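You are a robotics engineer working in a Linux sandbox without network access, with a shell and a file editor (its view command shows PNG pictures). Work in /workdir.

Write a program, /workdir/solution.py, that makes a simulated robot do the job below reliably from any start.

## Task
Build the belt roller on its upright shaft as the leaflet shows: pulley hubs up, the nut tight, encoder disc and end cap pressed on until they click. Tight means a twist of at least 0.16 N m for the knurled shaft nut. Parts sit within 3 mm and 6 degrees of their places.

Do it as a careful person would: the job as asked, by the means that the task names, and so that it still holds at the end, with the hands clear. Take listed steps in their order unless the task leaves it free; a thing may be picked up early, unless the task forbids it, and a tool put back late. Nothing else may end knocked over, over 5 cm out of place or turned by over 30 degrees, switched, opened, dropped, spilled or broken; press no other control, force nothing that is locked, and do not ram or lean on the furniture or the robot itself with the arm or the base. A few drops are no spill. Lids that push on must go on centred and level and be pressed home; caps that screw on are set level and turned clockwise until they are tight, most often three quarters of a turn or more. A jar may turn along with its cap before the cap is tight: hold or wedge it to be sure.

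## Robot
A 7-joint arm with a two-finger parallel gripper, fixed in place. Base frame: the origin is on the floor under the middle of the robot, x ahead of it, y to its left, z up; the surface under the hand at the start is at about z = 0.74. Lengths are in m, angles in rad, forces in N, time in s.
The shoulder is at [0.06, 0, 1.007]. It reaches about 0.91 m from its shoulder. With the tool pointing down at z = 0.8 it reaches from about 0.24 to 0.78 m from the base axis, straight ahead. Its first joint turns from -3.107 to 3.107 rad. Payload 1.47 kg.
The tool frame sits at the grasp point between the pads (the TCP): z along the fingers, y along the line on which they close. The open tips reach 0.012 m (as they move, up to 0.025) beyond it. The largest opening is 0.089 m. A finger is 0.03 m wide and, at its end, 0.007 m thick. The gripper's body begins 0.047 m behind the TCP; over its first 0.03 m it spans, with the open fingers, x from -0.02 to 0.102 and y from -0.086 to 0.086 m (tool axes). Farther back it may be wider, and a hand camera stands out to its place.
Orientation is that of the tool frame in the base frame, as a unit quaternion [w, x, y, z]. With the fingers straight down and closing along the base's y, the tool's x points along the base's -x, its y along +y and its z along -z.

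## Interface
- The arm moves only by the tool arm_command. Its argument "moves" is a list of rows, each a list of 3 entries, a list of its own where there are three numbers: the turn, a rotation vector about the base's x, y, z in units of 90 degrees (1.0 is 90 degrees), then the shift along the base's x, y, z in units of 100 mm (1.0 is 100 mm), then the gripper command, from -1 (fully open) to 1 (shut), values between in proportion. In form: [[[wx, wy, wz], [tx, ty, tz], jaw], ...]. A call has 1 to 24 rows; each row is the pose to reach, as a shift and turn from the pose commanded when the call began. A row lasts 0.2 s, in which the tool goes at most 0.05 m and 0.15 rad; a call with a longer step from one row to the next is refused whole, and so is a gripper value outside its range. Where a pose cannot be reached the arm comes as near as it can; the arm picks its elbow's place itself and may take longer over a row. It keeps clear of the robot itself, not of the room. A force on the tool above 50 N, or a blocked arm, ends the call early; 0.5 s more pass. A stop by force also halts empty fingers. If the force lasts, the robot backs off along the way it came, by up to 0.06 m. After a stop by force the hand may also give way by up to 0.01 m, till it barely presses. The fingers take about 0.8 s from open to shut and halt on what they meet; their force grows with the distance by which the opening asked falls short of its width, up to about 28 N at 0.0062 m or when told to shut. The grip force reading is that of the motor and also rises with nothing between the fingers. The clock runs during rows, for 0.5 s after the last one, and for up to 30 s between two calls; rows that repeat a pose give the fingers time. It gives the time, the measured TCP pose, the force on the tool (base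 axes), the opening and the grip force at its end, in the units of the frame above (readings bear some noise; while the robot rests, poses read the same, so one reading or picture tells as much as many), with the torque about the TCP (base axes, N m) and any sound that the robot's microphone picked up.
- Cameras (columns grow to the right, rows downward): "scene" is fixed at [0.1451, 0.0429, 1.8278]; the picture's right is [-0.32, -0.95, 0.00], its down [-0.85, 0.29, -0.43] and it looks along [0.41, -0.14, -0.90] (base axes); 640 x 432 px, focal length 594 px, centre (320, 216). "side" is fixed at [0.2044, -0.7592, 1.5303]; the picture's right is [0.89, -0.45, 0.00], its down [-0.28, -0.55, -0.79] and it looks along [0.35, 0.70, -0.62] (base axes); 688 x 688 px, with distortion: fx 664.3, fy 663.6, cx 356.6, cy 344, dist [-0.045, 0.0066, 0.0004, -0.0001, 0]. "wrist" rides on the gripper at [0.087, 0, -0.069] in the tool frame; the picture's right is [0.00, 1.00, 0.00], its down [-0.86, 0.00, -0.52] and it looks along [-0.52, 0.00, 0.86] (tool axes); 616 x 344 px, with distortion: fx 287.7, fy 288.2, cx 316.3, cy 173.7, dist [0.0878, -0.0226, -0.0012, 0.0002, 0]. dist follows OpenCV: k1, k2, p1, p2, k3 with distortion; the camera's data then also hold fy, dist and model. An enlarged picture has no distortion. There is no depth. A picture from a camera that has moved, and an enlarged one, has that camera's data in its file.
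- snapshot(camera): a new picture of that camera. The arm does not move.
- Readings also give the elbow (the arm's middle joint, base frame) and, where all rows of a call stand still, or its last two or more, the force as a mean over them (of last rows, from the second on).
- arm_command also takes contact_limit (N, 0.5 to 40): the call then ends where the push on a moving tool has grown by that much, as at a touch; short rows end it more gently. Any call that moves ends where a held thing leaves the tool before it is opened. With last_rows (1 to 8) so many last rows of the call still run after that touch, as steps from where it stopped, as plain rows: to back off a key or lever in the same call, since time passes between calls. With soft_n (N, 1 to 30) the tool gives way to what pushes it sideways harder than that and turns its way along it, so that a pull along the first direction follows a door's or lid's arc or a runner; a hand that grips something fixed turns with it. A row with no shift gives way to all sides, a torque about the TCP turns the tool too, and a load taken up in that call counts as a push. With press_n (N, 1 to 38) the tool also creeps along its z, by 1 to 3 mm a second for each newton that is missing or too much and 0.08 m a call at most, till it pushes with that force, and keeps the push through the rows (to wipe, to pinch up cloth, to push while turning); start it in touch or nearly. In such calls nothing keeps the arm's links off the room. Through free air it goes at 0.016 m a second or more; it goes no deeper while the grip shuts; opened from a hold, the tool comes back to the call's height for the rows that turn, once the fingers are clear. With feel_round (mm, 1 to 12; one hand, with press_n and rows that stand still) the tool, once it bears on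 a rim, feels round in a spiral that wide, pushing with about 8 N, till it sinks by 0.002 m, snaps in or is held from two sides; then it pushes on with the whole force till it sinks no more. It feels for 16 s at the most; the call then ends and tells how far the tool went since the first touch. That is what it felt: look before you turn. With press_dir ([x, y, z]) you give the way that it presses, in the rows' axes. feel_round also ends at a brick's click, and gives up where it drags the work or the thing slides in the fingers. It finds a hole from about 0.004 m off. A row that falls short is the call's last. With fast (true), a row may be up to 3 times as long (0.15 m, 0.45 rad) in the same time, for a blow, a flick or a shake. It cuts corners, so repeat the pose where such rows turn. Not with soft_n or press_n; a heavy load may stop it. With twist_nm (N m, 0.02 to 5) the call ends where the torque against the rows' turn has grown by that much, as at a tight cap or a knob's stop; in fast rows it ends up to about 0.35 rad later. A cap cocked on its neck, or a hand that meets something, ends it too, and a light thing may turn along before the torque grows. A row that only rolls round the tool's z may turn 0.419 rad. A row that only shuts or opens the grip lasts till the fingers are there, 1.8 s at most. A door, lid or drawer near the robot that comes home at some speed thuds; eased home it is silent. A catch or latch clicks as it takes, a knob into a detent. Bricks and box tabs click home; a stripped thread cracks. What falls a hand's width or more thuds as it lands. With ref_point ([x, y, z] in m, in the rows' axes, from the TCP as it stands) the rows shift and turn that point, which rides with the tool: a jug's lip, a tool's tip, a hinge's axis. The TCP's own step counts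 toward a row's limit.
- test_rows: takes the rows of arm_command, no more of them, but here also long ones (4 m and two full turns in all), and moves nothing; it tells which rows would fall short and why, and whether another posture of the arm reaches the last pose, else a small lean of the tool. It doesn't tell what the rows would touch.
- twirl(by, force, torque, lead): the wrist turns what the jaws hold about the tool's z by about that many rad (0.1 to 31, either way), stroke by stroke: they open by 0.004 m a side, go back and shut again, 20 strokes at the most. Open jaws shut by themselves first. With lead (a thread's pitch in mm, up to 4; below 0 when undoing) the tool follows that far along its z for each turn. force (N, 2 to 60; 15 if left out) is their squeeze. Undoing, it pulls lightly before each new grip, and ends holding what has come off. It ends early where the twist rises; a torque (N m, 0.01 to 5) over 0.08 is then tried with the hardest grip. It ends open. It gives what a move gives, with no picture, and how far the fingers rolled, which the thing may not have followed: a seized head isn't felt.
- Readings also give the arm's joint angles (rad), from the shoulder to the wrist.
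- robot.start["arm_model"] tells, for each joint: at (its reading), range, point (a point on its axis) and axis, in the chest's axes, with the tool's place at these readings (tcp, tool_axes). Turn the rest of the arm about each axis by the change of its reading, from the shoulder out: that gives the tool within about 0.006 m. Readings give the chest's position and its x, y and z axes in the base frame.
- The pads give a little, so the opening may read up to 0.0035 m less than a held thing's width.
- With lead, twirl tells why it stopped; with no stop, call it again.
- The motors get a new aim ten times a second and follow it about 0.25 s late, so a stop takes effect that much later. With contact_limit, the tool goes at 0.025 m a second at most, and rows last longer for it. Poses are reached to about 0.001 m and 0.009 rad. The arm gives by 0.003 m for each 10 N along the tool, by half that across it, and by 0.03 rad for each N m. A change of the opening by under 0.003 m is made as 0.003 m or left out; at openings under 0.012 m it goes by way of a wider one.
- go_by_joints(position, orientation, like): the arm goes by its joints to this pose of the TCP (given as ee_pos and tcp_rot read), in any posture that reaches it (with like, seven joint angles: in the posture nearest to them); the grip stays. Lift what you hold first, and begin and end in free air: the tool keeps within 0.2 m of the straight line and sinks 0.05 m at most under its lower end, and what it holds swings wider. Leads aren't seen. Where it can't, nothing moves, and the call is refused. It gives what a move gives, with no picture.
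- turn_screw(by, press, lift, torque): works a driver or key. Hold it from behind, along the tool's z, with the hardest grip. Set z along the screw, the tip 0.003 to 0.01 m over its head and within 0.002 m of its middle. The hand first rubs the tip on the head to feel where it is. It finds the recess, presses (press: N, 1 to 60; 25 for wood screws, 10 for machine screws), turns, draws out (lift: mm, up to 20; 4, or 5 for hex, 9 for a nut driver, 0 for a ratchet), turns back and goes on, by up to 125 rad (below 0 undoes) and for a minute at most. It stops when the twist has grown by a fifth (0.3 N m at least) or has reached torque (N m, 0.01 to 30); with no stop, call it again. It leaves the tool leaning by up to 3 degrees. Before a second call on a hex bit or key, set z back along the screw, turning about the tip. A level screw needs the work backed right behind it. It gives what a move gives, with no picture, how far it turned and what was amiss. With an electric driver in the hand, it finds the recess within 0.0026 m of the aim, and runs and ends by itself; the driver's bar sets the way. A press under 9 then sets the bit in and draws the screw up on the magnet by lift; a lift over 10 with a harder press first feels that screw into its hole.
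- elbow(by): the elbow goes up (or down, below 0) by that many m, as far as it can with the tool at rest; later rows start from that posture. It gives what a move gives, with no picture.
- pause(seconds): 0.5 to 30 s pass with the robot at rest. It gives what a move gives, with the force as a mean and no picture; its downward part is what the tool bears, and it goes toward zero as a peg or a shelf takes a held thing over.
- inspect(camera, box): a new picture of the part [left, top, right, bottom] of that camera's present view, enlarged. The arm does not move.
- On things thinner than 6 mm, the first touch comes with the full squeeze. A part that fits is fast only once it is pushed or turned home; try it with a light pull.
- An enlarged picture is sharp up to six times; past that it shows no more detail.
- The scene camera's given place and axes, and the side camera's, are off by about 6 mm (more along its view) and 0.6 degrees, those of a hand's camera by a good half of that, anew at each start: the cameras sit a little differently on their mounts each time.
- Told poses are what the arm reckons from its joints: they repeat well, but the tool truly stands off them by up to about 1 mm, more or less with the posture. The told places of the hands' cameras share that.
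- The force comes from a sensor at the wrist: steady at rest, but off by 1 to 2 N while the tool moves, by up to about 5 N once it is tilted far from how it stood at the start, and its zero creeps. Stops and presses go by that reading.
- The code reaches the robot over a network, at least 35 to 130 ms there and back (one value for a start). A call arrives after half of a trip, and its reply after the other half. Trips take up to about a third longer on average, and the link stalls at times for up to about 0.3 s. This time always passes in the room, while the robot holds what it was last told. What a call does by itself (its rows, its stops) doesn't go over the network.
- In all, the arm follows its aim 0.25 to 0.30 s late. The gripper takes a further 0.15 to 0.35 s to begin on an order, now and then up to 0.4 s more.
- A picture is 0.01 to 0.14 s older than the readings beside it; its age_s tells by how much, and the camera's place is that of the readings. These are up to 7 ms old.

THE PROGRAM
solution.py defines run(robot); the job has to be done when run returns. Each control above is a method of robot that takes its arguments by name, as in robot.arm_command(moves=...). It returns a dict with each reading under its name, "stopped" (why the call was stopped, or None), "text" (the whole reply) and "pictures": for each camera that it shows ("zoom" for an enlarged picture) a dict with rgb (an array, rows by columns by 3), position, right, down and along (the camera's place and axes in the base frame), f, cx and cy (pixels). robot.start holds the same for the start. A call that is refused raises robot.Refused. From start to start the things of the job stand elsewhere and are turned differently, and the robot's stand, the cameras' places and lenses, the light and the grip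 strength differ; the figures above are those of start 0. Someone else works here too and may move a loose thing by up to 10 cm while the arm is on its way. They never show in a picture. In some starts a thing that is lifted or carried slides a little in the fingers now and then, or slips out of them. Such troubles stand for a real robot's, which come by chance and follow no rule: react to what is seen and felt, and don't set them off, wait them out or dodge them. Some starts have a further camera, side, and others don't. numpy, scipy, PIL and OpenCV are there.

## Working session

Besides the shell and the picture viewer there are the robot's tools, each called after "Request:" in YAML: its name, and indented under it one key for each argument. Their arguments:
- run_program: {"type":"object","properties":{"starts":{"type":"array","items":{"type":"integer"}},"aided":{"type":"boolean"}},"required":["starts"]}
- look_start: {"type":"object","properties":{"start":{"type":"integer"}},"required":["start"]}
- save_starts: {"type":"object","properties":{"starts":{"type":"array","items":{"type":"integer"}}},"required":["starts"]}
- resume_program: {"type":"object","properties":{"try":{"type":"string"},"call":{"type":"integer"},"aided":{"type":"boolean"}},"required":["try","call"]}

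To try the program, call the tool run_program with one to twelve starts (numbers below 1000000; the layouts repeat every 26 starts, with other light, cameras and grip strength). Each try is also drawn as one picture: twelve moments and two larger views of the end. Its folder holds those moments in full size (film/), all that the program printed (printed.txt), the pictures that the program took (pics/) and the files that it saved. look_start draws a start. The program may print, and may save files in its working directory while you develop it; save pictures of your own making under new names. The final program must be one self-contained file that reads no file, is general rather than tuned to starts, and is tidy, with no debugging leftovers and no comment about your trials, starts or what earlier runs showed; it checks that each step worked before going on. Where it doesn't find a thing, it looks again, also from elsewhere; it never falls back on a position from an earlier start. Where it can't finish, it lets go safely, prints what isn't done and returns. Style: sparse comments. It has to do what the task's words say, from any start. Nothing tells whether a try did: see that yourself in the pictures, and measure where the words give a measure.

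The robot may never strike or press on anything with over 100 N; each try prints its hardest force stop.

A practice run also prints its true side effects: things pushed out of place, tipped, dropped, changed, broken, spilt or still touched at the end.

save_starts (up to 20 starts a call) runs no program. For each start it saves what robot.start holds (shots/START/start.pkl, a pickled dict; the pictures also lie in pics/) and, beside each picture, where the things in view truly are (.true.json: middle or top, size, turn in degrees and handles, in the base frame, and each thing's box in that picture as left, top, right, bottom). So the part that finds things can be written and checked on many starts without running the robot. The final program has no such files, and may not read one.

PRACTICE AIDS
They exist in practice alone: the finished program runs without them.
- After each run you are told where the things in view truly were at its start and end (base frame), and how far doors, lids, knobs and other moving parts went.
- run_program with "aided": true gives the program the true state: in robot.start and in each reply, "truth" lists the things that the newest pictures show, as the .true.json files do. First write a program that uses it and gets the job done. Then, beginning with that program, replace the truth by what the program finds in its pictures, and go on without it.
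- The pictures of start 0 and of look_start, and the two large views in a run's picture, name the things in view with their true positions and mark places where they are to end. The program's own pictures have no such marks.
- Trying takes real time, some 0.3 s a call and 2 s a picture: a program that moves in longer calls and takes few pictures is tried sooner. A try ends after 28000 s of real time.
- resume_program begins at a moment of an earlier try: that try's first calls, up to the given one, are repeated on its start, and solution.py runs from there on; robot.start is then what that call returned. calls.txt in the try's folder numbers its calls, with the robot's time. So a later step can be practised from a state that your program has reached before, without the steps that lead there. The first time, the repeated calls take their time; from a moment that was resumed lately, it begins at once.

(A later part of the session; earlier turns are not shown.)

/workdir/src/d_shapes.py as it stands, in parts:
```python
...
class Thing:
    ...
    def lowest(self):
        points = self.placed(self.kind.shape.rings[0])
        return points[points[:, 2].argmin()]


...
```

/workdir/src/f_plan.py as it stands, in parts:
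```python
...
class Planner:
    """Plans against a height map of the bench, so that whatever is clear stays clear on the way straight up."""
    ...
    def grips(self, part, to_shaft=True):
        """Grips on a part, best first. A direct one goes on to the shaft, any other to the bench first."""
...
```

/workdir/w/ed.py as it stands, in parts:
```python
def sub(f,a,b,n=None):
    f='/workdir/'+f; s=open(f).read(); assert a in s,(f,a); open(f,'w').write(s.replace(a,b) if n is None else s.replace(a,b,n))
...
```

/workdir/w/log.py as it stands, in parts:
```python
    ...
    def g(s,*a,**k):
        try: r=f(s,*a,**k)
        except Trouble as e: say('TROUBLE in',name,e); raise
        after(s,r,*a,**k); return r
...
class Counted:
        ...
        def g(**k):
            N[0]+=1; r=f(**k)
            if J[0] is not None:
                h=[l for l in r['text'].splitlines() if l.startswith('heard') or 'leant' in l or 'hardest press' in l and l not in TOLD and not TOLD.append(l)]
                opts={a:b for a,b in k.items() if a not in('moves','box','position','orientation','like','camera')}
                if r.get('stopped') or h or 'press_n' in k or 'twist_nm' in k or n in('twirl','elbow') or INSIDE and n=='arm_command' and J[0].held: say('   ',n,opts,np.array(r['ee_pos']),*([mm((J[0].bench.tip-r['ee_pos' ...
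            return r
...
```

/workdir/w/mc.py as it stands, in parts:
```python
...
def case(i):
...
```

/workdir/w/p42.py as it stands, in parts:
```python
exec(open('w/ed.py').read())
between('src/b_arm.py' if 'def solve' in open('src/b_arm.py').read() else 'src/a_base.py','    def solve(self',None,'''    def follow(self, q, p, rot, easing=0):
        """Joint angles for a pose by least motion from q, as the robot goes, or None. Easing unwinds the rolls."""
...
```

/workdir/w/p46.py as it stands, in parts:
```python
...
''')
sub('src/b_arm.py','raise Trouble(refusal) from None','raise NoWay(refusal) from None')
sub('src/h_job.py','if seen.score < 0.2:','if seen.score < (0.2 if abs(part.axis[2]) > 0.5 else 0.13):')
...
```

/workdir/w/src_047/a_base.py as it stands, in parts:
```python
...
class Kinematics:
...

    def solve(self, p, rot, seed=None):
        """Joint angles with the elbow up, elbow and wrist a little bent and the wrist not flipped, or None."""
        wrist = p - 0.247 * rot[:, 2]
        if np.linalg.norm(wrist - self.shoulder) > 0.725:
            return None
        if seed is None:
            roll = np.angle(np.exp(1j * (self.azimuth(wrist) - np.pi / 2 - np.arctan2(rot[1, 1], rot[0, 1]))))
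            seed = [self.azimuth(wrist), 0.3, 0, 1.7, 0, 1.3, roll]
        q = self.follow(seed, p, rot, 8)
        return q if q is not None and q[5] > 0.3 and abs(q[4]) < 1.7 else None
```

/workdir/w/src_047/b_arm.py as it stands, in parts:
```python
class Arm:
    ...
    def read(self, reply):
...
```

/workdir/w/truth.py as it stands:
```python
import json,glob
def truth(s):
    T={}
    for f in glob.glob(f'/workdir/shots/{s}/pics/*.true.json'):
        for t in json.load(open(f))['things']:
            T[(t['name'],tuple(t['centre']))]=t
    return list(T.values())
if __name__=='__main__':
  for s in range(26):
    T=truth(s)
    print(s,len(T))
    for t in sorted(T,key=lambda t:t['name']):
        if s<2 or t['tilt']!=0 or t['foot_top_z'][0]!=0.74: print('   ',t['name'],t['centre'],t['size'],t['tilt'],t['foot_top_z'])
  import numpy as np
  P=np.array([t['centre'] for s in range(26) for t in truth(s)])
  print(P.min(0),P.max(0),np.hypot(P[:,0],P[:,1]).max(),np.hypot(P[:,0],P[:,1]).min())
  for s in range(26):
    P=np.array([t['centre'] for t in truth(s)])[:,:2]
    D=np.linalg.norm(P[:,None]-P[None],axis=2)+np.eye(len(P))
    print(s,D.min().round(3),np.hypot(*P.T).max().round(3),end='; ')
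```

```bash
cd /workdir && cat src/h_job.py src/z_run.py
```

```text
NUT_TWIST = 0.22


class Job(Scout):
    def __init__(self, robot):
        super().__init__(robot)
        self.held, self.grip = None, None
        self.tried_grips = []

    def prepare(self):
        self.bench = Bench()
        views = self.sweep((0.12, -0.12))
        with contextlib.suppress(Trouble):
            self.bench.find_fixtures(views)
        views += self.sweep((0.36, -0.36))
        self.bench = Bench()
        self.bench.find_fixtures(views)
        self.feel_level()
        self.calibrate()
        self.survey(views)

    def has_part(self):
        return self.held is not None and self.arm.opening > self.grip.width - 0.005

    def best_grip(self, part, to_shaft):
        """The best grip that is unlike those already tried at this place."""
        for grip in self.planner(part).grips(part, to_shaft):
            if not any(np.linalg.norm(part.p - p) < 0.005 and np.linalg.norm(turn_between(rot, grip.rot)) < 0.4
                       for p, rot in self.tried_grips):
                return grip
        return None

    def will_be_trapped(self, part):
        """Whether the growing stack would keep the fingers from a part."""
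        future = copy.copy(self.bench)
        future.stack = ORDER[:len(ORDER) - 1 - ORDER[::-1].index(part.kind)]
        return (np.linalg.norm((part.p - future.tip)[:2]) < 0.07
                and next(Planner(future, self.arm.model, part).grips(part, False), None) is None)

    def candidates(self, kind):
        """Parts to take, best first, and whether each goes to the shaft or only out of the way."""
        bench = self.bench
        yield from [(part, part.kind is kind) for part in bench.parts if self.will_be_trapped(part)]
        parts = sorted(bench.parts_of(kind), key=lambda part: getattr(self.best_grip(part, True), "cost", np.inf))
        yield from [(part, True) for part in parts]
        for part in parts:
            others = sorted(bench.parts, key=lambda other: np.linalg.norm(other.p - part.p))[1:]
            yield from [(other, False) for other in others if np.linalg.norm(other.p - part.p) < 0.07]

    def choose(self, kind):
        for part, to_shaft in self.candidates(kind):
            self.study(part)
            if grip := self.best_grip(part, to_shaft):
                return part, grip
        for part in self.bench.parts_of(kind):
            if stroke := self.planner(part).nudge(part):
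                self.push(*stroke)
                raise Trouble(f"the {kind.name} had to be pushed into the open")
        raise Trouble(f"no {kind.name} is in sight that the fingers can get at")

    def push(self, start, end, rot):
        arm = self.arm
        arm.jaws(0)
        self.go(start + 0.035 * UP, rot, 0.035)
        arm.settle(start + 0.035 * UP)
        if not arm.move(start, step=0.004, contact_limit=4):
            arm.move(end, step=0.003, contact_limit=6)
        self.step(arm.p + 0.04 * UP, step=0.012)

    def pick(self, part, grip):
        arm, self.grip = self.arm, grip
        self.tried_grips.append((part.p, grip.rot))
        arm.jaws(grip.width + 2 * JAW_GAP)
        self.go(grip.p + 0.045 * UP, grip.rot, 0.045)
        view = self.camera.look(part.p, part.kind.radius + 0.008)
        p, seen = grip.p, self.sight(part, 0.004, view)
        if self.bench.behind_shaft(view.origin, part.placed(part.kind.shape.rings[0])).mean() < 0.3:
            if seen.score < (0.2 if abs(part.axis[2]) > 0.5 else 0.13):
                raise Trouble(f"the {part.kind.name} has moved")
            p = p + view.on_plane(view.project(seen.p), part.p[2]) - part.p
        self.step(p + 0.03 * UP, grip.rot)
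        arm.settle(p + 0.03 * UP)
        if arm.move(p, grip.rot, step=0.004, contact_limit=4):
            if arm.p[2] > p[2] + 0.002:
                raise Trouble("the fingers met something on the way down")
            arm.rows(0.0006 * UP)
        held = Thing(part.kind, grip.held.p + arm.rot.T @ (p - arm.p) * [1, 0, 1], grip.held.rot)
        arm.jaws(0)
        if not -0.004 < arm.opening - grip.width < 0.002:
            self.let_go()
            raise Trouble(f"the fingers did not shut on the {part.kind.name} as planned")
        self.held = held
        self.bench.parts.remove(part)
        self.step(arm.p + 0.035 * UP, step=0.012)
        self.look_in_hand()
        self.tried_grips.pop()

    def look_in_hand(self):
        """Finds how the held part has slid and tilted. A small change of distance is beyond one picture."""
        arm, held, kind = self.arm, self.held, self.held.kind
        p, rot, hinge = arm.p + arm.rot @ held.p, arm.rot @ held.rot, arm.rot[:, 1]
        view = self.camera.look(p, kind.radius + 0.009)
        ray = unit(p - view.origin)
        across = np.cross(hinge, ray)
        coarse = leeway([0.002 * across, 0.0005 * hinge], [0.08 * hinge])
        fine = leeway([0.001 * across, 0.0005 * hinge, 0.001 * ray], [0.04 * hinge])
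        guesses = []
        for angle in (0, 0.2, -0.2, 0.4, -0.4, 0.65, -0.65):
            tilted = turn(hinge * angle) @ rot
            shift = seek(kind.shape, p, tilted, view, 0.007)[0] - p
            rough = fit(kind.shape, p + shift - ray * (shift @ ray), tilted, [view], coarse, [6, 4, 2])[:2]
            guesses.append(Thing(kind, *fit(kind.shape, *rough, [view], fine, [3, 2, 1, 1, 0, 0])))
            guesses[-1].score -= 0.05 * abs(angle)
        seen = max(guesses, key=lambda guess: guess.score)
        if seen.score < 0.12 or not self.has_part():
            raise Trouble(f"the {kind.name} is not seen in the hand")
        sag = (seen.p - p) @ across * across[2] / (across[2] ** 2 + 0.1)
        seen.p -= ray * np.clip((seen.p - p - sag * UP) @ ray, -0.001, 0.001)
        self.held = Thing(kind, arm.rot.T @ (seen.p - arm.p), arm.rot.T @ seen.rot, seen.score)

    def let_go(self):
        self.arm.jaws(max(self.arm.opening, self.grip.width) + 2 * JAW_GAP)
        self.held = None

    def set_down(self):
        arm, held, planner = self.arm, self.held, self.planner()
        spot = self.bench.free_spot()
        as_it_is = 0, spot + UP * 0.04, tool_axes(arm.model.azimuth(spot))
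        ways = itertools.chain(planner.settings(held, self.grip.width), [as_it_is])
        if not any(self.travel(p + 0.025 * UP, rot, held, 0.025) for _, p, rot in ways):
            raise NoWay(f"no clear way leads to a place for the {held.kind.name}")
        arm.rows(-0.05 * UP, step=0.003, contact_limit=3)
        self.bench.parts.append(Thing(held.kind, arm.p + arm.rot @ held.p, arm.rot @ held.rot))
        self.let_go()
        self.step(arm.p + 0.045 * UP, step=0.015)

    def hover(self):
        """Brings the held part over the shaft, upright. Gives the lowest height that its middle may go to."""
        for _ in range(3):
            held = self.held
            above = self.bench.tip + UP * (held.kind.height / 2 + 0.012)
            for _, rot, low in itertools.islice(self.planner().threadings(held, self.grip.width), 5):
                if self.travel(above - rot @ held.p, rot, held, above[2] - low):
                    break
            else:
                break
            self.look_in_hand()
            if np.linalg.norm(self.held.p - held.p) < 0.0015 and degrees_between(self.held.axis, held.axis) < 3:
                rot = frame_on(rot @ self.held.axis).T @ rot
                self.step(above - 0.007 * UP - rot @ self.held.p, rot)
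                self.arm.settle(above - 0.007 * UP, self.held.p)
                return low
        raise Trouble(f"the {self.held.kind.name} does not sit well in the hand")

    def thread(self):
        arm, tip = self.arm, self.bench.tip
        low = self.hover()
        kind, point = self.held.kind, self.held.p
        if low < self.bench.rest_for(kind) + kind.height / 2 + 0.001:
            low -= 0.002
        arm.call("pause", seconds=0.5)
        top, zero, line, touched = arm.p[2], arm.force, tip.copy(), False
        for _ in range(60):
            at, push = arm.p + arm.rot @ point, arm.force - zero
            seated = at[2] < low + 0.001 or at[2] < low + 0.0045 and (touched or push[2] > 1.5)
            if seated or push[2] > 12 or not self.has_part():
                break
            if np.linalg.norm(push[:2]) > 1.2:
                aside, line = np.clip(push * 0.00012, -0.0008, 0.0008), (line + at) / 2
            else:
                aside = 0.6 * (line - at) * (push[2] < 1.5)
            if touched or push[2] > 1.5:
                touched = arm.rows(np.r_[aside[:2], -0.0015], dwell=3)
            else:
                if np.linalg.norm(aside[:2]) > 0.0003:
                    arm.rows(np.r_[aside[:2], 0], dwell=1)
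                touched = arm.rows(-UP * min(at[2] - low, 0.024), step=0.004, dwell=2, contact_limit=5)
        depth = tip[2] - (arm.p + arm.rot @ point)[2] + kind.height / 2
        if self.has_part() and depth < HANGS.get(kind, 0.03) - 0.003:
            self.step(np.r_[arm.p[:2], top + 0.007], step=0.01)
            raise Trouble(f"the {kind.name} did not go onto the shaft")
        self.let_go()
        self.step(np.r_[arm.p[:2], top + 0.01], step=0.02)

    def is_on_shaft(self, kind, bottom):
        """Whether a part is seen on the shaft at this height."""
        part = Thing(kind, np.r_[self.bench.tip[:2], bottom + kind.height / 2], np.eye(3))
        for view in itertools.islice(self.close_views(part, 1), 2):
            seen = self.sight(part, 0.002, view)
            ray = seen.p - view.origin
            share = (part.p - view.origin)[:2] @ ray[:2] / (ray[:2] @ ray[:2])
            rise = view.origin[2] + share * ray[2] - part.p[2]
            if seen.score > 0.25 and abs(rise) < 0.004 and self.bench.has_its_colour(seen, [view]):
                return True
        return False

    def straddle(self, width, tips):
        """Lowers the fingers round the shaft till their tips are at this height."""
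        arm, tip = self.arm, self.bench.tip
        arm.jaws(width)
        above = np.r_[tip[:2], max(tip[2], tips) + tip_reach(width) + 0.012]
        self.go(above, tool_axes(arm.model.azimuth(tip)), above[2] - tips - tip_reach(width))
        arm.settle(above)
        self.step(np.r_[tip[:2], tips + tip_reach(width)], step=0.004, contact_limit=5)

    def withdraw(self, width):
        self.arm.jaws(width)
        self.step(np.r_[self.arm.p[:2], self.bench.tip[2] + 0.05], step=0.015)

    def tighten(self):
        arm, seat = self.arm, self.bench.seat()
        self.straddle(0.042, seat + 0.0075)
        start = arm.p
        for _ in range(6):
            if arm.call("twirl", by=31, force=15, torque=NUT_TWIST, lead=1.75):
                break
            arm.width = 0.042
            self.step(start)
        arm.jaws(0)
        tight = "torque grew" in (arm.rows((0, 0, 0), -0.3 * UP, twist_nm=NUT_TWIST) or "")
        self.withdraw(0.042)
        if not tight:
            raise Trouble("the nut is not tight")
        if not self.is_on_shaft(NUT, seat):
            self.straddle(0.042, seat + 0.0075)
            arm.call("twirl", by=-8, force=30, lead=-1.75)
            self.withdraw(0.042)
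            raise Trouble("the nut jammed before it reached the bearing")

    def has_clicked(self):
        return any("snap" in sound for sound in self.arm.sounds)

    def press_home(self):
        """Presses harder and harder till the part clicks."""
        arm, zero = self.arm, self.arm.force[2]
        for force in (12, 22, 30, 38):
            if not self.has_clicked():
                arm.rows((0, 0, 0), dwell=8, press_n=force, soft_n=1)
        for _ in range(12):
            if self.has_clicked() or arm.force[2] - zero > 46 or arm.rows(-0.001 * UP, dwell=3):
                break
        arm.rows((0, 0, 0), dwell=8, press_n=1, soft_n=1)

    def press_disc(self):
        self.straddle(0.025, self.bench.rest_for(DISC) + 0.0045)
        self.arm.jaws(0)
        self.press_home()
        self.withdraw(0.025)
        if not self.has_clicked():
            raise Trouble("the encoder disc did not click")

    def press_cap(self):
        self.straddle(0, self.bench.rest_for(CAP) + CAP.height + 0.002)
        self.press_home()
        self.arm.rows(0.03 * UP, step=0.015)
        if not self.has_clicked():
            raise Trouble("the end cap did not click")

    def free_hand(self):
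        try:
            if self.has_part():
                self.set_down()
        except Trouble:
            if self.has_part():
                self.arm.rows(-0.3 * UP, step=0.004, contact_limit=3)
                self.let_go()
        self.held = None

    def persist(self, action, *arguments):
        for _ in range(2):
            try:
                return action(*arguments)
            except Trouble as trouble:
                print("Trying again:", trouble)
                self.get_ready()
        return action(*arguments)

    def add(self, kind):
        for _ in range(10):
            try:
                self.pick(*self.choose(kind))
                if not self.grip.direct:
                    self.set_down()
                    continue
                self.thread()
            except Trouble as trouble:
                print("Trying again:", trouble)
                self.free_hand()
            at_shaft = np.linalg.norm((self.arm.p - self.bench.tip)[:2]) < 0.05
            if at_shaft and self.persist(self.is_on_shaft, kind, self.bench.rest_for(kind)):
                return
            self.persist(self.survey)
        raise Trouble(f"the {kind.name} is not on the shaft")

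    def build(self):
        self.persist(self.prepare)
        finishes = {NUT: self.tighten, DISC: self.press_disc, CAP: self.press_cap}
        for kind in ORDER:
            self.arm.sounds.clear()
            self.add(kind)
            if kind in finishes:
                self.persist(finishes[kind])
            self.bench.stack.append(kind)


def run(robot):
    job = Job(robot)
    try:
        job.build()
    except Exception as error:
        print(f"Stopped: {error}.")
        print("Not done:", ", ".join(kind.name for kind in job.bench.wanted()))
    else:
        print("The belt roller is built: the nut is tight, and the encoder disc and the end cap have clicked.")
    for step in (job.free_hand, job.get_ready):
        with contextlib.suppress(Trouble):
            step()
```

```bash
cd /workdir && cat src/g_scout.py
```

```text
READY = np.array([0.43, 0.0, 1.08]), tool_axes(0, np.radians(15))
SURVEY_BOX = np.array([0.174, 0, 0.852, 0.65])
ROUND_THE_SHAFT = [(-135, 0, 0, 0), (-90, 0, -0.01, -0.09), (-70, 35, -0.06, 0.07), (-20, 0, -0.02, 0.09),
                   (0, 35, -0.1, 0), (20, 0, -0.02, -0.09), (70, 35, -0.06, -0.07), (90, 0, -0.01, 0.09),
                   (135, 0, 0, 0)]


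class Scout:
    """Moves the hand about and keeps the picture of the bench up to date."""

    def __init__(self, robot):
        self.arm, self.bench = Arm(robot), Bench()
        self.camera = Camera(self.arm)
        self.chance = np.random.default_rng(0)

    def planner(self, without=None):
        return Planner(self.bench, self.arm.model, without)

    def step(self, p, rot=None, **options):
        stop = self.arm.move(p, rot, dwell=1, **options)
        if stop or np.linalg.norm(self.arm.p - p) > 0.008:
            raise Trouble(stop or "the arm fell short")

    def travel(self, p, rot, load=None, sink=0.0):
        """Moves the hand to a pose if there is a clear way, and tells whether there was."""
        arm = self.arm
        groups = hand(arm.opening, arm.opening)
        if load:
            groups.append((load.placed(load.kind.shape.rings[0]), 0.003, 0.0))
        poses = self.planner().route(arm.q, (arm.p, arm.rot), (p, rot), groups, bool(load), sink)
        for pose in poses or ():
            if np.linalg.norm(pose[0] - arm.p) > 0.0004 or np.linalg.norm(turn_between(arm.rot, pose[1])) > 0.005:
                self.step(*pose)
        return poses is not None

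    def go(self, p, rot, sink=0.0):
        """Moves the empty hand, by way of the ready pose if the arm's posture calls for it."""
        if abs(self.arm.q[2]) > 1.3 or not self.travel(p, rot, sink=sink):
            self.get_ready()
            if not self.travel(p, rot, sink=sink):
                raise NoWay("no clear way leads there")

    def get_ready(self):
        """Goes to the pose above the bench's near edge, with the elbow straight up."""
        if self.bench.tip is not None and not self.travel(*READY):
            self.arm.move(np.r_[self.arm.p[:2], READY[0][2]], step=0.02)
        for _ in range(3):
            with contextlib.suppress(NoWay):
                if stop := self.arm.swing(self.arm.model.solve(*READY)):
                    raise Trouble(stop)
                return

    def sweep(self, columns, shift=(0, 0, 0)):
        """Pictures of the bench from above. Once the shaft is known, the hand keeps near it and off the side wall."""
        self.get_ready()
        self.arm.jaws(FULL_OPENING)
        box, views = SURVEY_BOX * np.tile(self.camera.lens["rgb"].shape[1::-1], 2), []
        for column, y in enumerate(columns):
            for x, lean in ((0.43, 15), (0.6, 22), (0.72, 31))[::(-1) ** column]:
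                p = np.array([x, y, 1.04]) + shift
                if self.bench.tip is not None:
                    p[1] = np.clip(p[1], self.bench.tip[1] - 0.42, self.bench.tip[1] + 0.42)
                self.step(p, tool_axes(0, np.radians(lean)))
                views.append(self.camera.window(box))
        self.step(*READY)
        return views

    def survey(self, views=()):
        """Finds the loose parts, looking again from elsewhere while some are missing."""
        bench, visited = self.bench, []
        for attempt in range(3):
            if attempt or not views:
                shift = self.chance.uniform([-0.06, -0.06, -0.01], [-0.02, 0.06, 0.01])
                views = [*self.sweep((0.36, 0.12, -0.12, -0.36), shift), *views[:12]]
            bench.find_fixtures(views)
            for part in itertools.islice(filter(bench.is_new, bench.find_parts(views)), 12):
                self.take_in(part, [part.kind])
            strays = (p for p in bench.strays(views) if all(np.linalg.norm(p - other) > 0.015 for other in visited))
            for _ in range(6):
                if bench.missing() and (spot := next(strays, None)) is not None:
                    visited.append(spot)
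                    self.take_in(Thing(PULLEY, spot, np.eye(3)), bench.missing())
            if not bench.missing():
                return

    def take_in(self, part, kinds):
        with contextlib.suppress(Trouble):
            self.study(part, kinds)
            self.bench.parts += [part] * self.bench.is_new(part)

    def touch(self, spot):
        """The height at which the finger tips meet something."""
        arm = self.arm
        self.go(spot + UP * (tip_reach(arm.opening) + 0.025), tool_axes(arm.model.azimuth(spot)), 0.03)
        if not arm.rows(-0.05 * UP, step=0.002, contact_limit=3):
            raise Trouble("the bench was not felt")
        height = arm.p[2] - tip_reach(arm.opening)
        self.step(arm.p + 0.04 * UP)
        return height

    def feel_level(self):
        """Feels the bench at two places, as something may have been put on one of them."""
        bench = self.bench
        self.arm.jaws(0.028)
        low, high = sorted(self.touch(bench.free_spot(aside=aside)) for aside in (-0.2, 0.2))
        if abs(low - bench.level) > 0.006:
            raise Trouble("the fingers met something other than the bench")
        bench.level = (low + high) / 2 if high - low < 0.0015 else low
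        for fixture in [bench.plate] + bench.boards:
            fixture.p[2] = bench.level
        bench.tip[2] = bench.level + SHAFT_LENGTH

    def calibrate(self):
        """Finds the camera's error on its mount, and the shaft, from pictures taken all round it."""
        arm, bench, camera = self.arm, self.bench, self.camera
        arm.jaws(FULL_OPENING)
        planner, pairs = self.planner(), []
        for yaw, lean, ahead, aside in ROUND_THE_SHAFT:
            yaw = arm.model.azimuth(bench.tip) + np.radians(yaw)
            rot = tool_axes(yaw, np.radians(lean))
            for back in (0, 0.02, 0.04):
                p = bench.tip + turn(UP * yaw) @ [ahead, aside, 0.06] - back * heading(0)
                if planner.lift(hand(arm.opening, arm.opening), p, rot) < 0 and planner.posture(p, rot) is not None:
                    with contextlib.suppress(NoWay):
                        self.go(p, rot)
                        pairs.append((camera.look(bench.plate.p, 0.075), camera.look(bench.tip, 0.02)))
                        break
        self.adjust(pairs)

    def adjust(self, pairs):
        bench, camera = self.bench, self.camera
        marks = np.vstack([PLATE.solids[0][0], [0, 0, 0.028]])

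        def placed(x):
            return Thing(PLATE, np.r_[x[6:8], bench.level], turn(UP * x[8]))

        def misses(x):
            seen = [(view, placed(x).placed(marks), pixels, 0.6) for view, pixels in plates]
            seen += [(view, x[9:], pixels, 1) for view, pixels in tips]
            gaps = [weight * (view.project(at, x[:6]) - pixels).ravel() / view.scale(np.atleast_2d(at)[0])
                    for view, at, pixels, weight in seen]
            upright = x[9:] - placed(x).p - UP * SHAFT_LENGTH
            return np.concatenate(gaps + [0.5 * upright, 0.03 * x[:3], 0.02 * x[3:6]]) / MM

        x = np.r_[camera.error, bench.plate.p[:2], np.arctan2(*bench.plate.rot[1::-1, 0]), bench.tip]
        for reach in (0.012, 0.004, 0.002):
            plates, tips = [], []
            for far, near in pairs:
                p = seek(PLATE.shape, bench.plate.p, bench.plate.rot, far, reach)[0]
                plate = Thing(PLATE, *fit(PLATE.studs, p, bench.plate.rot, [far],
                                          leeway(0.002 * np.eye(3), [0.02 * UP]), [2, 1, 1, 0, 0]))
                if plate.score > 0.25:
                    plates.append((far, far.project(plate.placed(marks))))
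                tip, score = self.tip_in(near, reach)
                if score > 0.25:
                    tips.append((near, near.project(tip)))
            x = least_squares(misses, x, loss="cauchy", f_scale=0.5, x_scale=MM).x
            camera.error, bench.plate, bench.tip = x[:6], placed(x), x[9:]
        if min(len(plates), len(tips)) < 4 or np.median(np.abs(misses(x))) > 0.6:
            raise Trouble("the pictures of the shaft do not agree")

    def tip_in(self, view, reach):
        p = seek(SHAFT_TIP, self.bench.tip, np.eye(3), view, reach)[0]
        return fit(SHAFT_TIP, p, np.eye(3), [view], leeway(MM * view.pose()[1][:2]), [3, 2, 1, 0, 0])[::2]

    def viewpoints(self, part, hidden=0.1):
        """Tool poses from which the camera sees a part clearly, edge on last, and the direction of that view."""
        camera, planner = self.camera, self.planner()
        groups, rim = hand(FULL_OPENING, FULL_OPENING), part.placed(part.kind.shape.rings[0])
        for edge_on, distance, yaw, lean, side in itertools.product(
                (False, True), (0.24, 0.31, 0.38), (0, 45, -45, 90, -90), (15, 0, 31, 45), (0.35, -0.35)):
            rot = tool_axes(self.arm.model.azimuth(part.p) + np.radians(yaw), np.radians(lean))
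            ray = rot @ (unit(np.array([side, -0.2, 1])) @ camera.axes)
            eye = part.p - distance * ray
            p = eye - rot @ camera.place
            if (edge_on == (abs(ray @ part.axis) < 0.28) and planner.lift(groups, p, rot, 0.01) < -0.02
                    and self.bench.behind_shaft(eye, rim).mean() <= hidden and planner.posture(p, rot) is not None):
                yield p, rot, ray

    def close_views(self, part, hidden=0.1):
        """Enlarged pictures of a part, from well apart."""
        rays = []
        for p, rot, ray in self.viewpoints(part, hidden):
            if all(degrees_between(ray, other) > 22 for other in rays):
                rays.append(ray)
                with contextlib.suppress(NoWay):
                    self.go(p, rot)
                    if self.arm.width < FULL_OPENING:
                        self.arm.jaws(FULL_OPENING)
                    yield self.camera.look(part.p, 0.03)

    def study(self, part, kinds=None):
        """Finds a part's pose, and which of the kinds it is, from two close views, or four if these leave doubt."""
        bench, shots, views = self.bench, self.close_views(part), []
        for enough in (0.33, 0.26):
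            views += itertools.islice(shots, 2)
            if len(views) < 2:
                raise Trouble(f"there is no clear view of the {part.kind.name}")
            guesses = [bench.recognise(kind, part.p, views, 0.008) for kind in kinds or [part.kind]]
            for found in sorted(guesses, key=lambda guess: -guess.score):
                if found.score > enough and bench.has_its_colour(found, views):
                    part.kind, part.p, part.rot, part.score = found.kind, found.p, found.rot, found.score
                    return
        raise Trouble(f"the {part.kind.name} is not where it was seen")

    def sight(self, part, reach, view):
        """Where a part that should lie just so shows in a view."""
        guess = Thing(part.kind, seek(part.kind.shape, part.p, part.rot, view, reach)[0], part.rot)
        return refit(guess, view, 0.001, 0.02)
```

```bash
cd /workdir && cat w/mc.py | head -60; cat w/dev.py | head -60; cat w/sim.py
```

```text
# how often a fallen part has no grip
exec(open('w/dry.py').read())
import multiprocessing as mp
for a in sys.argv[2:]: exec(open(a).read())
B=pickle.load(open('w/benches.pkl','rb')); MODEL=Kinematics(START)
def bench_of(o):
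    b=Bench(); b.level=o['level']; b.mat=o['mat']; b.tip=o['tip']; b.back=o['back']; b.room=o['room'].astype(np.float32); b.to_wall=o['to_wall'].astype(np.float32)
    b.plate=Thing(PLATE,*o['plate']); b.boards=[Thing(BOARDS[k],p,r) for k,p,r in o['boards']]; return b
def case(i):
    g=np.random.default_rng(i); o=B[i%len(B)]; b=bench_of(o); n=int(g.integers(14)); b.stack=ORDER[:n]; kind=ORDER[n]
    parts=[Thing(KN[a],p,r) for a,p,r in o['parts']]; g.shuffle(parts)
    for k in ORDER[:n+1]:
        x=[p for p in parts if p.kind is k]
        if x: parts.remove(x[0])
    b.parts=parts; H=b.heights(0.0005)
    while True:
        spot=b.tip+abs(g.normal(0.03,0.09))*heading(g.uniform(0,7))
        tilt=g.choice({BEARING:[0,0,0,90],SHORT:[0,0,90],LONG:[0,90,90],PULLEY:[0,0,180,90],NUT:[0,180,180,90],DISC:[0,180],CAP:[0,90,90,180]}[kind])
        rot=turn(heading(g.uniform(0,7))*np.radians(tilt)); sup=b.support(spot)
        t=Thing(kind,np.r_[spot[:2],sup-(kind.shape.rings[0]@rot[2]).min()],rot); pts=t.placed(kind.shape.rings[0])
        if np.all(H[tuple(cells(pts).T)]<=pts[:,2]+0.0003) and b.to_wall[tuple(cells(spot))]>0.02: break
    b.parts.append(t); return b,t,tilt
def verdict(b,t):
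    return 'ok' if next(Planner(b,MODEL,t).grips(t),None) else 'none'
if len(sys.argv)>2 and 'verdict2' in globals(): verdict=verdict2
def one(i):
    b,t,tilt=case(i); t0=time.time(); r=verdict(b,t)
    near=min([np.linalg.norm((p.p-t.p)[:2]) for p in b.parts if p is not t]+[1])
    return i,r,f'{i} {r} {t.kind.name} {tilt} off {((t.p-b.tip)[:2]*1000).round()} D {np.linalg.norm((t.p-MODEL.shoulder)[:2]):.2f} z {t.lowest()[2]-b.level:.3f} near {near:.3f} t {time.time()-t0:.0f}'
if __name__=='__main__' and sys.argv[1]!='-':
    with mp.get_context('fork').Pool(2) as pool: R=pool.map(one,eval(sys.argv[1]),1)
    print('\n'.join(r[2] for r in R if r[1]!='ok')); print([r[0] for r in R if r[1]!='ok'],len(R))
import pickle,glob,json,time,sys
sys.path.insert(0,'/workdir/w')
for f in sorted(glob.glob('/workdir/src/[a-y]_*.py')): exec(compile(open(f).read(),f,'exec'))
from truth import truth
np.set_printoptions(precision=4,suppress=True,linewidth=170)
class Cam0:
    def __init__(s,e=None): s.error=np.zeros(6) if e is None else np.array(e)
def draw(view,items,z=3,box=None,gamma=0.6):
    im=view.rgb; x0=y0=0
    if box is not None:
        x0,y0,x1,y1=[int(b) for b in box]
        im=cv2.getRectSubPix(im,(x1-x0,y1-y0),((x0+x1-1)/2,(y0+y1-1)/2))
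    im=(255*(im/255.)**gamma).astype(np.uint8)
    im=cv2.resize(im,None,fx=z,fy=z,interpolation=cv2.INTER_CUBIC)
    for shape,p,rot in items:
        for u,v in edge_terms(shape,p,rot,view)[0]:
            cv2.circle(im,(int(((u-x0+0.5)*z-0.5)*16),int(((v-y0+0.5)*z-0.5)*16)),14,(255,0,255),-1,cv2.LINE_AA,4)
    return im
def crop(view,shape,p,rot,half=0.024,size=400):
    u,v=view.project(p); h=int(half*view.scale(p))+1
    im=draw(view,[(shape,p,rot)],size/(2*h),[int(u)-h,int(v)-h,int(u)+h,int(v)+h])
    return cv2.resize(im,(size,size))
def sheet(ims,cols,out='/workdir/w/a.png'):
    ims=list(ims)
    while len(ims)%cols: ims.append(np.zeros_like(ims[0]))
    cv2.imwrite(out,np.vstack([np.hstack(ims[i:i+cols]) for i in range(0,len(ims),cols)])[...,::-1])
# planning-only dry run of the whole job
exec(open('w/dry.py').read())
class SimArm(FakeArm):
    def __init__(s,job):
        FakeArm.__init__(s); s.job=job; s.force=np.zeros(3); s.sounds=[]; s.high=0; s.bad=0; s.near=9; s.q2=0; s.swings=0
    def rows(s,shift,spin=(0,0,0),**k):
        return s.move(s.p+np.array(shift,float),turn(np.array(spin,float))@s.rot)
    def move(s,p,rot=None,**k):
        rot=s.rot if rot is None else rot; sp=turn_between(s.rot,rot)
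        n=int(np.linalg.norm(p-s.p)/0.012+np.linalg.norm(sp)/0.06)+1
        pl=s.job.planner(); low=9
        for f in np.linspace(0,1,n+1)[1:]:
            q=s.model.follow(s.q,s.p+f*(p-s.p),turn(f*sp)@s.rot)
            if q is not None:
                s.q=q; _,_,J,A=s.model.forward(q); L=np.vstack([J[5]+FOREARM@A[4:6],(J[5]+J[6])/2]); d=L-s.job.bench.tip; d[:,2]=np.maximum(d[:,2],0)
                s.near=min(s.near,np.linalg.norm(d,axis=1).min()); s.q2=max(s.q2,abs(q[2]))
            else: s.bad+=1
        s.p,s.rot=p,rot; s.path.append(p)
    def jaws(s,w):
        s.width=s.opening=w
        if w==0 and s.job.grip: s.opening=s.job.grip.width-0.001
    def swing(s,q): s.q=q; s.p,s.rot=s.model.forward(q)[:2]; s.swings+=1
    def settle(s,*a): pass
    def call(s,*a,**k): pass
class FakeView:
    def __init__(v,s): v.origin=s.arm.p+s.arm.rot@s.camera.place
    project=lambda v,p:p
    on_plane=lambda v,p,h:p
class Sim(Job):
    def study(s,part,kinds=None): assert len(list(itertools.islice(s.close_views(part),2)))==2
    def sight(s,part,reach,view): return Thing(part.kind,part.p,part.rot,1)
    def is_on_shaft(s,kind,b): next(s.close_views(Thing(kind,np.r_[s.bench.tip[:2],b+kind.height/2],np.eye(3)),1)); return True
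    def has_clicked(s): return True
    def look_in_hand(s): pass
    def travel(s,p,rot,load=None,sink=0):
        import inspect
        r=Job.travel(s,p,rot,load,sink)
        if not r: s.notes.append('NOWAY-'+[f.function for f in inspect.stack()[1:] if f.function not in('go','<genexpr>')][0])
        return r
    def survey(s,views=()): s.fails+=1; s.get_ready(); assert s.fails<1
    def tighten(s): s.straddle(0.042,s.bench.rest_for(NUT)+0.002); s.withdraw(0.042)
    def press_home(s): return True
    def prepare(s): pass
    def hover(s):
        r=Job.hover(s); g=s.grip
        s.notes.append(f"{s.held.kind.name[:3]}:{np.degrees(np.arctan2(g.held.axis[0],-g.held.axis[2])):.0f}/{(r-s.held.kind.height/2-s.bench.rest_for(s.held.kind))*1000:.0f}"); return r
    def set_down(s):
        s.notes.append('set-'+s.held.kind.name[:3]); Job.set_down(s); t=s.bench.parts[-1]; t.p[2]+=s.bench.level-t.lowest()[2]
for path in sys.argv[1:]:
    s,b,V,d=load(path,Sim); s.arm=SimArm(s); s.held=s.grip=None; s.tried_grips=[]; s.camera.look=lambda *a,s=s: FakeView(s); s.fails=0; s.notes=[]
    [b.parts.append(p) for p in filter(b.is_new,b.find_parts(V))]; t0=time.time()
    print(path,len(b.parts),[(p.kind.name,round(degrees_between(p.axis,UP))) for p in b.parts if p.axis[2]<0.99])
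    try: s.build()
    except Exception as e:
        import traceback; print(repr(e))
    print('  ',' '.join(s.notes),'| moves',len(s.arm.path),'bad',s.arm.bad,'near',round(s.arm.near,3),'q2',round(s.arm.q2,1),'swings',s.arm.swings,'t',round(time.time()-t0))
```

```bash
cd /workdir && cat src/e_bench.py
```

```text
MAP_CORNER = np.array([0.1, -0.8])
MAP_SIZE = (1000, 1600)
WALL_SLOPES = np.where(np.abs(np.arange(MAP_SIZE[1]) * MM + MAP_CORNER[1]) < 0.5, 1.9, 1000)  # The leaflet leans back.
BIN_DEPTH = 0.09


def cells(points):
    """Row and column in a map of the bench, a millimetre each."""
    return np.clip(np.round((points[..., :2] - MAP_CORNER) / MM), 0, np.array(MAP_SIZE) - 1).astype(np.int32)


def map_points(window, height):
    rows, columns = np.mgrid[window]
    return np.dstack([MAP_CORNER[0] + rows * MM, MAP_CORNER[1] + columns * MM, np.full(rows.shape, height)])


def paint(image, points, margin, value):
    hull = cv2.convexHull(cells(points)[:, ::-1].copy())
    cv2.fillConvexPoly(image, hull, value)
    cv2.polylines(image, [np.vstack([hull, hull[:1]])], True, value, max(2 * round(margin / MM), 1))
    return image


def peaks(response, least, apart):
    """Cells of the highest responses, strongest first."""
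    response = response.copy()
    while response.max() > least:
        row, column = np.unravel_index(response.argmax(), response.shape)
        yield np.array([row, column])
        cv2.circle(response, (int(column), int(row)), apart, 0, -1)


def ring_response(field, radius):
    rows, columns = np.mgrid[-24:25, -24:25]
    weight = np.exp(-(np.hypot(rows, columns) - radius) ** 2)
    angle = 2 * np.arctan2(rows, columns)
    return sum(cv2.filter2D(field[..., k], -1, (wave * weight / weight.sum()).astype(np.float32))
               for k, wave in enumerate((np.cos(angle), np.sin(angle))))


class Bench:
    """What is known of the bench and of the things on it."""

    def __init__(self):
        self.level, self.front, self.back = 0.74, 1.0, 0.0
        self.plate = self.tip = self.mat = self.room = self.to_wall = None
        self.boards, self.parts, self.stack = [], [], []

    def seat(self):
        return self.level + SHAFT_SEAT + sum(kind.height for kind in self.stack)

    def rest_for(self, kind):
        """The height at which the next part comes to rest, before it is screwed or pressed home."""
        return self.tip[2] - HANGS[kind] if kind in HANGS else self.seat()

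    def free_spot(self, without=None, aside=0.0):
        points = map_points(np.s_[280:480:5, 0:1600:5], self.level)
        room = np.minimum(self.room[280:480:5, ::5], self.to_wall[280:480:5, ::5] - 0.1)
        for part in self.parts:
            if part is not without:
                room = np.minimum(room, np.linalg.norm(points - part.p, axis=-1) - part.kind.radius)
        wish = [0.5, self.tip[1] + aside, self.level]
        worth = np.minimum(room, 0.06) - 0.05 * np.linalg.norm(points - wish, axis=-1)
        return points[np.unravel_index(worth.argmax(), worth.shape)]

    def shaft_solids(self):
        top = self.level + SHAFT_SEAT
        yield from ((self.tip[2], 0.004), (self.tip[2] - 0.023, 0.006), (top, 0.01))
        for kind in self.stack:
            yield from ((top + kind.height / 2 + high, radius) for radius, _, high in kind.bands)
            top += kind.height

    def solids(self, without=None):
        """Outlines, each with a radius to add all round. They count as solid down to the bench."""
        for fixture in [self.plate] + self.boards:
            yield from ((fixture.placed(outline), radius) for outline, radius in fixture.kind.solids)
        yield from ((np.r_[self.tip[:2], top][None], radius) for top, radius in self.shaft_solids())
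        yield from ((part.placed(part.kind.shape.rings[0]), 0.0) for part in self.parts if part is not without)

    def heights(self, margin, without=None):
        image = np.full(MAP_SIZE, self.level, np.float32)
        for points, radius in sorted(self.solids(without), key=lambda solid: solid[0][:, 2].max()):
            paint(image, points, radius + margin, points[:, 2].max())
        walled = self.to_wall <= margin
        image = np.maximum(image, self.level + walled * (0.005 + np.cumsum(walled, 0) * WALL_SLOPES * MM))
        if margin > 0.0055:
            image[cells(np.array([self.back - BIN_DEPTH - margin, 0]))[0]:] = self.level + 1
        return image

    def from_above(self, view, height):
        """The view laid onto the map: its window there, the picture and which cells it shows."""
        rows, columns = view.rgb.shape[:2]
        reach = cells(np.array([view.on_plane((u, v), height) for u in (0, columns) for v in (0, rows)]))
        window = tuple(slice(low, high + 1) for low, high in zip(reach.min(0), reach.max(0)))
        points = map_points(window, height)
        return window, sample(view.rgb, view.project(points)), view.shows(points, 2)

    def is_bare(self, rgb):
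        return np.linalg.norm(tint(rgb) - self.mat, axis=-1) < 0.11

    def find_fixtures(self, views):
        self.mat = np.median([tint(view.rgb)[::4, ::4] for view in views], axis=(0, 1, 2))
        bare = np.zeros(MAP_SIZE, bool)
        for view in views:
            window, rgb, shown = self.from_above(view, self.level + 0.004)
            bare[window] |= shown & self.is_bare(rgb)
        self.boards = list(self.find_slabs(~bare, BOARDS, views))
        self.plate = self.plate or next(self.find_slabs(~bare, [PLATE], views), None)
        if self.plate is None:
            raise Trouble("the shaft's base is not in sight")
        if self.tip is None:
            self.tip = self.plate.p + UP * SHAFT_LENGTH
        wall = (~bare).astype(np.uint8)
        first = cells(np.array([0.36, 0]))[0]
        for fixture in [self.plate] + self.boards:
            paint(wall, fixture.placed(fixture.kind.solids[0][0]), 0.008, 0)
        wall[:first] = cv2.morphologyEx(wall, cv2.MORPH_OPEN, np.ones((51, 51)))[first + 26]
        wall = cv2.morphologyEx(wall, cv2.MORPH_OPEN, np.ones((51, 51)))
        self.room = cv2.distanceTransform(bare.astype(np.uint8), cv2.DIST_L2, 5) * MM
        self.to_wall = cv2.distanceTransform(1 - wall, cv2.DIST_L2, 5) * MM
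        self.front = min(self.front, MAP_CORNER[0] + MM * np.argmax(bare.sum(1) > 250))
        self.back = max(self.back, MAP_CORNER[0] + MM * np.flatnonzero((wall == 0).sum(1) > 250).max())

    def find_slabs(self, covered, kinds, views):
        step, half = 4, kinds[0].half
        coarse = covered[::step, ::step].astype(np.float32)
        offsets = np.dstack(np.mgrid[-36:37, -36:37]) * step * MM
        yaws, responses = np.radians(np.arange(-90, 90, 3)), []
        for yaw in yaws:
            out = (np.abs(offsets @ turn(UP * yaw)[:2, :2]) - half).max(-1)
            body, rim, round_it = out < 0, np.abs(out + 0.006) < 0.006, np.abs(out - 0.008) < 0.006
            kernel = (body / body.sum() + rim / rim.sum()) / 2 - round_it / round_it.sum()
            responses.append(cv2.filter2D(coarse, -1, kernel.astype(np.float32)))
        best, turned = np.max(responses, axis=0), np.argmax(responses, axis=0)
        freedom = leeway(0.006 * np.eye(3)[:2], [0.04 * UP])
        for cell in itertools.islice(peaks(best, 0.73, 30), len(kinds)):
            p = np.r_[MAP_CORNER + cell * step * MM, self.level]
            yield max((Thing(kind, *fit(kind.shape, p, turn(UP * (yaws[turned[tuple(cell)]] + flip)), views,
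                                        freedom, [5, 3, 2, 1, 1, 0])) for kind in kinds for flip in (0, np.pi)),
                      key=lambda thing: thing.score + 0.03 * thing.rot[0, 0])

    def colours(self, rgb, view):
        red, blue = np.moveaxis(tint(rgb) - self.mat - [0.23, 0.09], -1, 0)
        return {"red": (red > 0.22) & (blue > -0.25), "blue": blue > 0.3, "yellow": blue < -0.33,
                "dark": rgb[..., 1] < 0.8 * np.median(view.rgb[::4, ::4, 1])}

    def behind_shaft(self, eye, points):
        """Which points the shaft, or what is on it, hides from the eye."""
        hidden = np.zeros(points.shape[:-1], bool)
        rays = (eye - points)[..., :2] / (eye - points)[..., 2:]
        aside = self.tip[:2] - points[..., :2]
        nearest = np.sum(aside * rays, -1) / (np.sum(rays * rays, -1) + 1e-9)
        for top, radius in self.shaft_solids():
            rise = np.clip(nearest, 0, top - points[..., 2])
            hidden |= np.linalg.norm(aside - rays * rise[..., None], axis=-1) < radius + 0.002
        return hidden

    def spots(self, view):
        """Places in a view where a part may be, with the colour seen there."""
        window, rgb, shown = self.from_above(view, self.level + 0.011)
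        points = map_points(window, self.level + 0.011)
        fixed, label, studs = (np.zeros(MAP_SIZE, np.uint8) for _ in range(3))
        for fixture in [self.plate] + self.boards:
            paint(fixed, fixture.placed(fixture.kind.solids[0][0]), 0.004, 1)
            for outline, radius in fixture.kind.solids[1:]:
                paint(studs, fixture.placed(outline), radius, 1)
        for board in self.boards:
            paint(label, board.placed(board.kind.label), 0.002, 1)
        usable = shown & (self.to_wall[window] > 0.012) & (studs[window] == 0) & ~self.behind_shaft(view.origin, points)
        masks = self.colours(rgb, view)
        masks["yellow"] &= label[window] == 0
        masks["dark"] &= ~self.is_bare(rgb)
        masks["plain"] = ~self.is_bare(rgb) & (fixed[window] == 0) | masks["dark"]
        responses = [(colour, cv2.GaussianBlur((mask & usable).astype(np.float32), (0, 0), 9), 0.08)
                     for colour, mask in masks.items()]
        field = edge_field(rgb)
        responses += [(colour, (ring_response(field, outer) + ring_response(field, inner)) * usable, 0.5)
                      for colour, outer, inner in (("plain", 17, 10.5), ("dark", 9.5, 6.5), ("red", 12, 8.8))]
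        for colour, response, least in responses:
            highest = response == cv2.dilate(response, np.ones((9, 9)))
            for row, column in itertools.islice(peaks(response * highest, least, 12), 30):
                if view.shows(points[row, column], 12) and self.front + 0.012 < points[row, column, 0] < 0.93:
                    yield colour, points[row, column]

    def views_of(self, point, views):
        """The two nearest views of a point that are well apart."""
        clear = [view for view in views if view.shows(point, 0.012 * view.scale(point))
                 and not self.behind_shaft(view.origin, point)]
        clear.sort(key=lambda view: -view.scale(point))
        return clear[:1] + [view for view in clear if np.linalg.norm(view.origin - clear[0].origin) > 0.1][:1]

    def has_its_colour(self, part, views):
        kind, shares = part.kind, dict.fromkeys(("red", "blue", "yellow", "dark"), 0.0)
        offsets = np.dstack(np.mgrid[-14:15, -14:15]) / 14 * kind.radius
        for view in views:
            eye = view.origin - part.p
            behind = offsets @ view.pose()[1][:2] - 0.015 * unit(eye)
            inside = ~kind.shape.unhidden(behind.reshape(-1, 3) @ part.rot, eye @ part.rot)
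            for colour, mask in self.colours(sample(view.rgb, view.project(part.p + behind)), view).items():
                shares[colour] += mask.ravel()[inside].mean() / len(views)
        foreign = max(shares[colour] for colour in ("red", "blue", "yellow") if colour != kind.colour)
        least = 0.06 * (abs(part.axis[2]) > 0.3) if kind is BEARING else 0.35  # A bearing's faces alone are red.
        return foreign < 0.25 and shares.get(kind.colour, 1) >= least

    def at_rest(self, part, views):
        """Sets a fitted part down on what is under it. An unlikely pose loses some of its score."""
        flat = abs(part.axis[2]) > np.cos(0.12)
        rested = Thing(part.kind, part.p, frame_on(UP * np.sign(part.axis[2])) if flat else part.rot, part.score)
        gap = rested.lowest()[2] - self.support(part.p if flat else rested.lowest())
        doubt = 0.003 + 0.002 / (views[0].scale(part.p) * MM)
        if abs(gap) < doubt:
            ray = sum(unit(part.p - view.origin) for view in views)
            rested.p = part.p - ray * gap / ray[2]
        else:
            rested.score -= 0.08 if gap > -1.5 * doubt else 0.3
        rested.score -= 0.03 * (not flat) + 0.03 * (part.axis[2] < -0.3 and not part.kind.two_faced)
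        return rested

    def recognise(self, kind, spot, views, reach, poses=None):
        """The best fitting pose of a part near a spot, out of the first so many that it may have."""
        guesses = []
        for guess in itertools.islice(poses_of(kind, spot, self.support(spot)), poses):
            places, scores = zip(*(seek(kind.shape, guess.p, guess.rot, view, reach) for view in views))
            rough = [Thing(kind, p, guess.rot) for p in places]
            guesses.append((sum(scores) + 2 * sum(map(stripe_score, rough, views)), rough))
        found = []
        for _, rough in guesses[:1] + sorted(guesses[1:], key=lambda guess: -guess[0])[:4]:
            fits = [refit(part, view, 0.0015, 0.1 if found else 0.01) for part, view in zip(rough, views)]
            found.append(self.at_rest(triangulated(fits, views), views))
            found[-1].score += np.mean(list(map(stripe_score, fits, views)))
        return max(found, key=lambda part: part.score)

    def find_parts(self, views):
        """Takes in the parts that are plain to see. Gives those that need a closer look, the likeliest first."""
        spots, found, doubts, earlier, self.parts = [], [], [], self.parts, []
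        fixed = self.heights(0)
        for colour, point in itertools.chain(*map(self.spots, views)):
            if not any(colour == other and np.linalg.norm(point - near) < 0.008 for other, near in spots):
                spots.append((colour, point))
        for poses in (1, None):
            sure = [part for part in found if part.score > 0.43 and part.kind not in (SHORT, CAP)]
            for (colour, point), kind in itertools.product(spots, dict.fromkeys(self.wanted())):
                near = self.views_of(point, views)
                explained = any(np.linalg.norm(point - part.p) < part.kind.radius + 0.004 for part in sure)
                if near and kind.colour == colour and not explained:
                    part = self.recognise(kind, point, near, 0.01, poses)
                    points = part.placed(kind.shape.rings[0])
                    sunk = np.mean(fixed[tuple(cells(points).T)] > points[:, 2] + 0.004)
                    if part.score > 0.18 and sunk < 0.1 and self.has_its_colour(part, near):
                        found.append(part)
        for part in sorted(found, key=lambda part: (0.15 - part.score) * part.kind.radius ** 0.5):
            if part.score > 0.34 and self.is_new(part):
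                self.parts.append(part)
            elif not any(other.kind is part.kind and np.linalg.norm(other.p - part.p) < 0.01 for other in doubts):
                doubts.append(part)
        needed = self.parts_of(self.wanted()[0])
        self.parts = [part for part in self.parts if part not in needed]
        return needed + earlier + doubts

    def strays(self, views):
        """Places where something shows that no known part accounts for. Those clear of the fixtures come first."""
        points = np.array([point for view in views for _, point in self.spots(view)]).reshape(-1, 3)
        for part in self.parts:
            points = points[np.linalg.norm((points - part.p)[:, :2], axis=1) > part.kind.radius + 0.012]
        worth = np.where(self.heights(0.012) > self.level + MM, 0.3, 1)
        while len(points):
            near = np.linalg.norm(points[:, None] - points, axis=-1) < 0.014
            middle = points[near[np.argmax(near @ worth[tuple(cells(points).T)])]].mean(0)
            yield middle
            points = points[np.linalg.norm(points - middle, axis=1) > 0.025]

    def missing(self):
        return [kind for kind in dict.fromkeys(self.wanted()) if len(self.parts_of(kind)) < self.wanted().count(kind)]

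    def wanted(self):
        return ORDER[len(self.stack):]

    def is_new(self, part):
        clash = any(np.linalg.norm((part.p - other.p)[:2]) < max(part.kind.radius, other.kind.radius) + 0.002
                    for other in self.parts)
        return not clash and part.kind in self.missing()

    def parts_of(self, kind):
        return [part for part in self.parts if part.kind is kind]

    def support(self, point):
        for fixture in [self.plate] + self.boards:
            if np.all(np.abs((point - fixture.p) @ fixture.rot)[:2] < fixture.kind.half):
                return self.level + fixture.kind.top
        return self.level
```

```bash
cd /workdir && python - <<'E'
exec(open('w/ed.py').read())
sub('src/b_arm.py' if 'def solve' in open('src/b_arm.py').read() else 'src/a_base.py',
'''        """Joint angles with the elbow up, elbow and wrist a little bent and the wrist not flipped, or None."""''',
'''        """Joint angles with the elbow up and neither straight nor folded, the wrist bent and not flipped, or None."""''')
sub('src/b_arm.py' if 'def solve' in open('src/b_arm.py').read() else 'src/a_base.py',
'return q if q is not None and q[5] > 0.3 and abs(q[4]) < 1.7 else None',
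'return q if q is not None and q[3] < 2.85 and q[5] > 0.3 and abs(q[4]) < 1.7 else None')
E
cat > w/t50.py <<'E'
import sys; sys.argv=['x','-']
exec(open('w/mc.py').read())
print(MODEL.low,MODEL.high)
for i in range(12):
    b,t,tilt=case(i); g=np.random.default_rng(i)
    t.p[:2]=[g.uniform(0.285,0.33),g.uniform(-0.15,0.15)]; t.p[2]+=b.level-t.lowest()[2]
    t0=time.time(); gr=next(Planner(b,MODEL,t).grips(t),None)
    print(i,t.kind.name,tilt,t.p.round(3),None if gr is None else (gr.direct,round(gr.cost,1),MODEL.solve(gr.p,gr.rot)[3].round(2)),round(time.time()-t0,1))
E
OMP_NUM_THREADS=1 python w/t50.py
```

```text
[-3.0543 -2.0246 -3.0543 -0.0524 -3.0543 -1.6581 -3.0543] [3.0543 2.0595 3.0543 3.1591 3.0543 3.1067 3.0543]
0 nut 180 [ 0.314 -0.069  0.746] (False, 15.7, 2.25) 1.0
1 pulley 0 [0.308 0.135 0.748] (True, 1.7, 2.79) 0.3
2 nut 90 [ 0.297 -0.06   0.755] (True, 1.3, 2.52) 0.3
3 nut 90 [ 0.289 -0.079  0.755] (True, 1.1, 2.4) 0.3
4 bearing 90 [0.327 0.003 0.753] (True, 1.0, 2.2) 0.4
5 short spacer 0 [0.321 0.092 0.745] (True, 0.3, 2.79) 0.5
6 pulley 90 [ 0.309 -0.047  0.757] (True, 3.5, 2.6) 0.5
7 end cap 90 [0.313 0.119 0.748] (False, 11.3, 2.68) 0.6
8 bearing 90 [0.3   0.146 0.753] (True, 1.0, 2.18) 0.4
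9 long spacer 0 [ 0.324 -0.064  0.751] (True, 0.2, 2.78) 0.4
10 bearing 0 [ 0.328 -0.088  0.743] (True, 0.8, 2.8) 0.8
11 short spacer 0 [ 0.291 -0.     0.745] (True, 1.9, 2.76) 0.8
```

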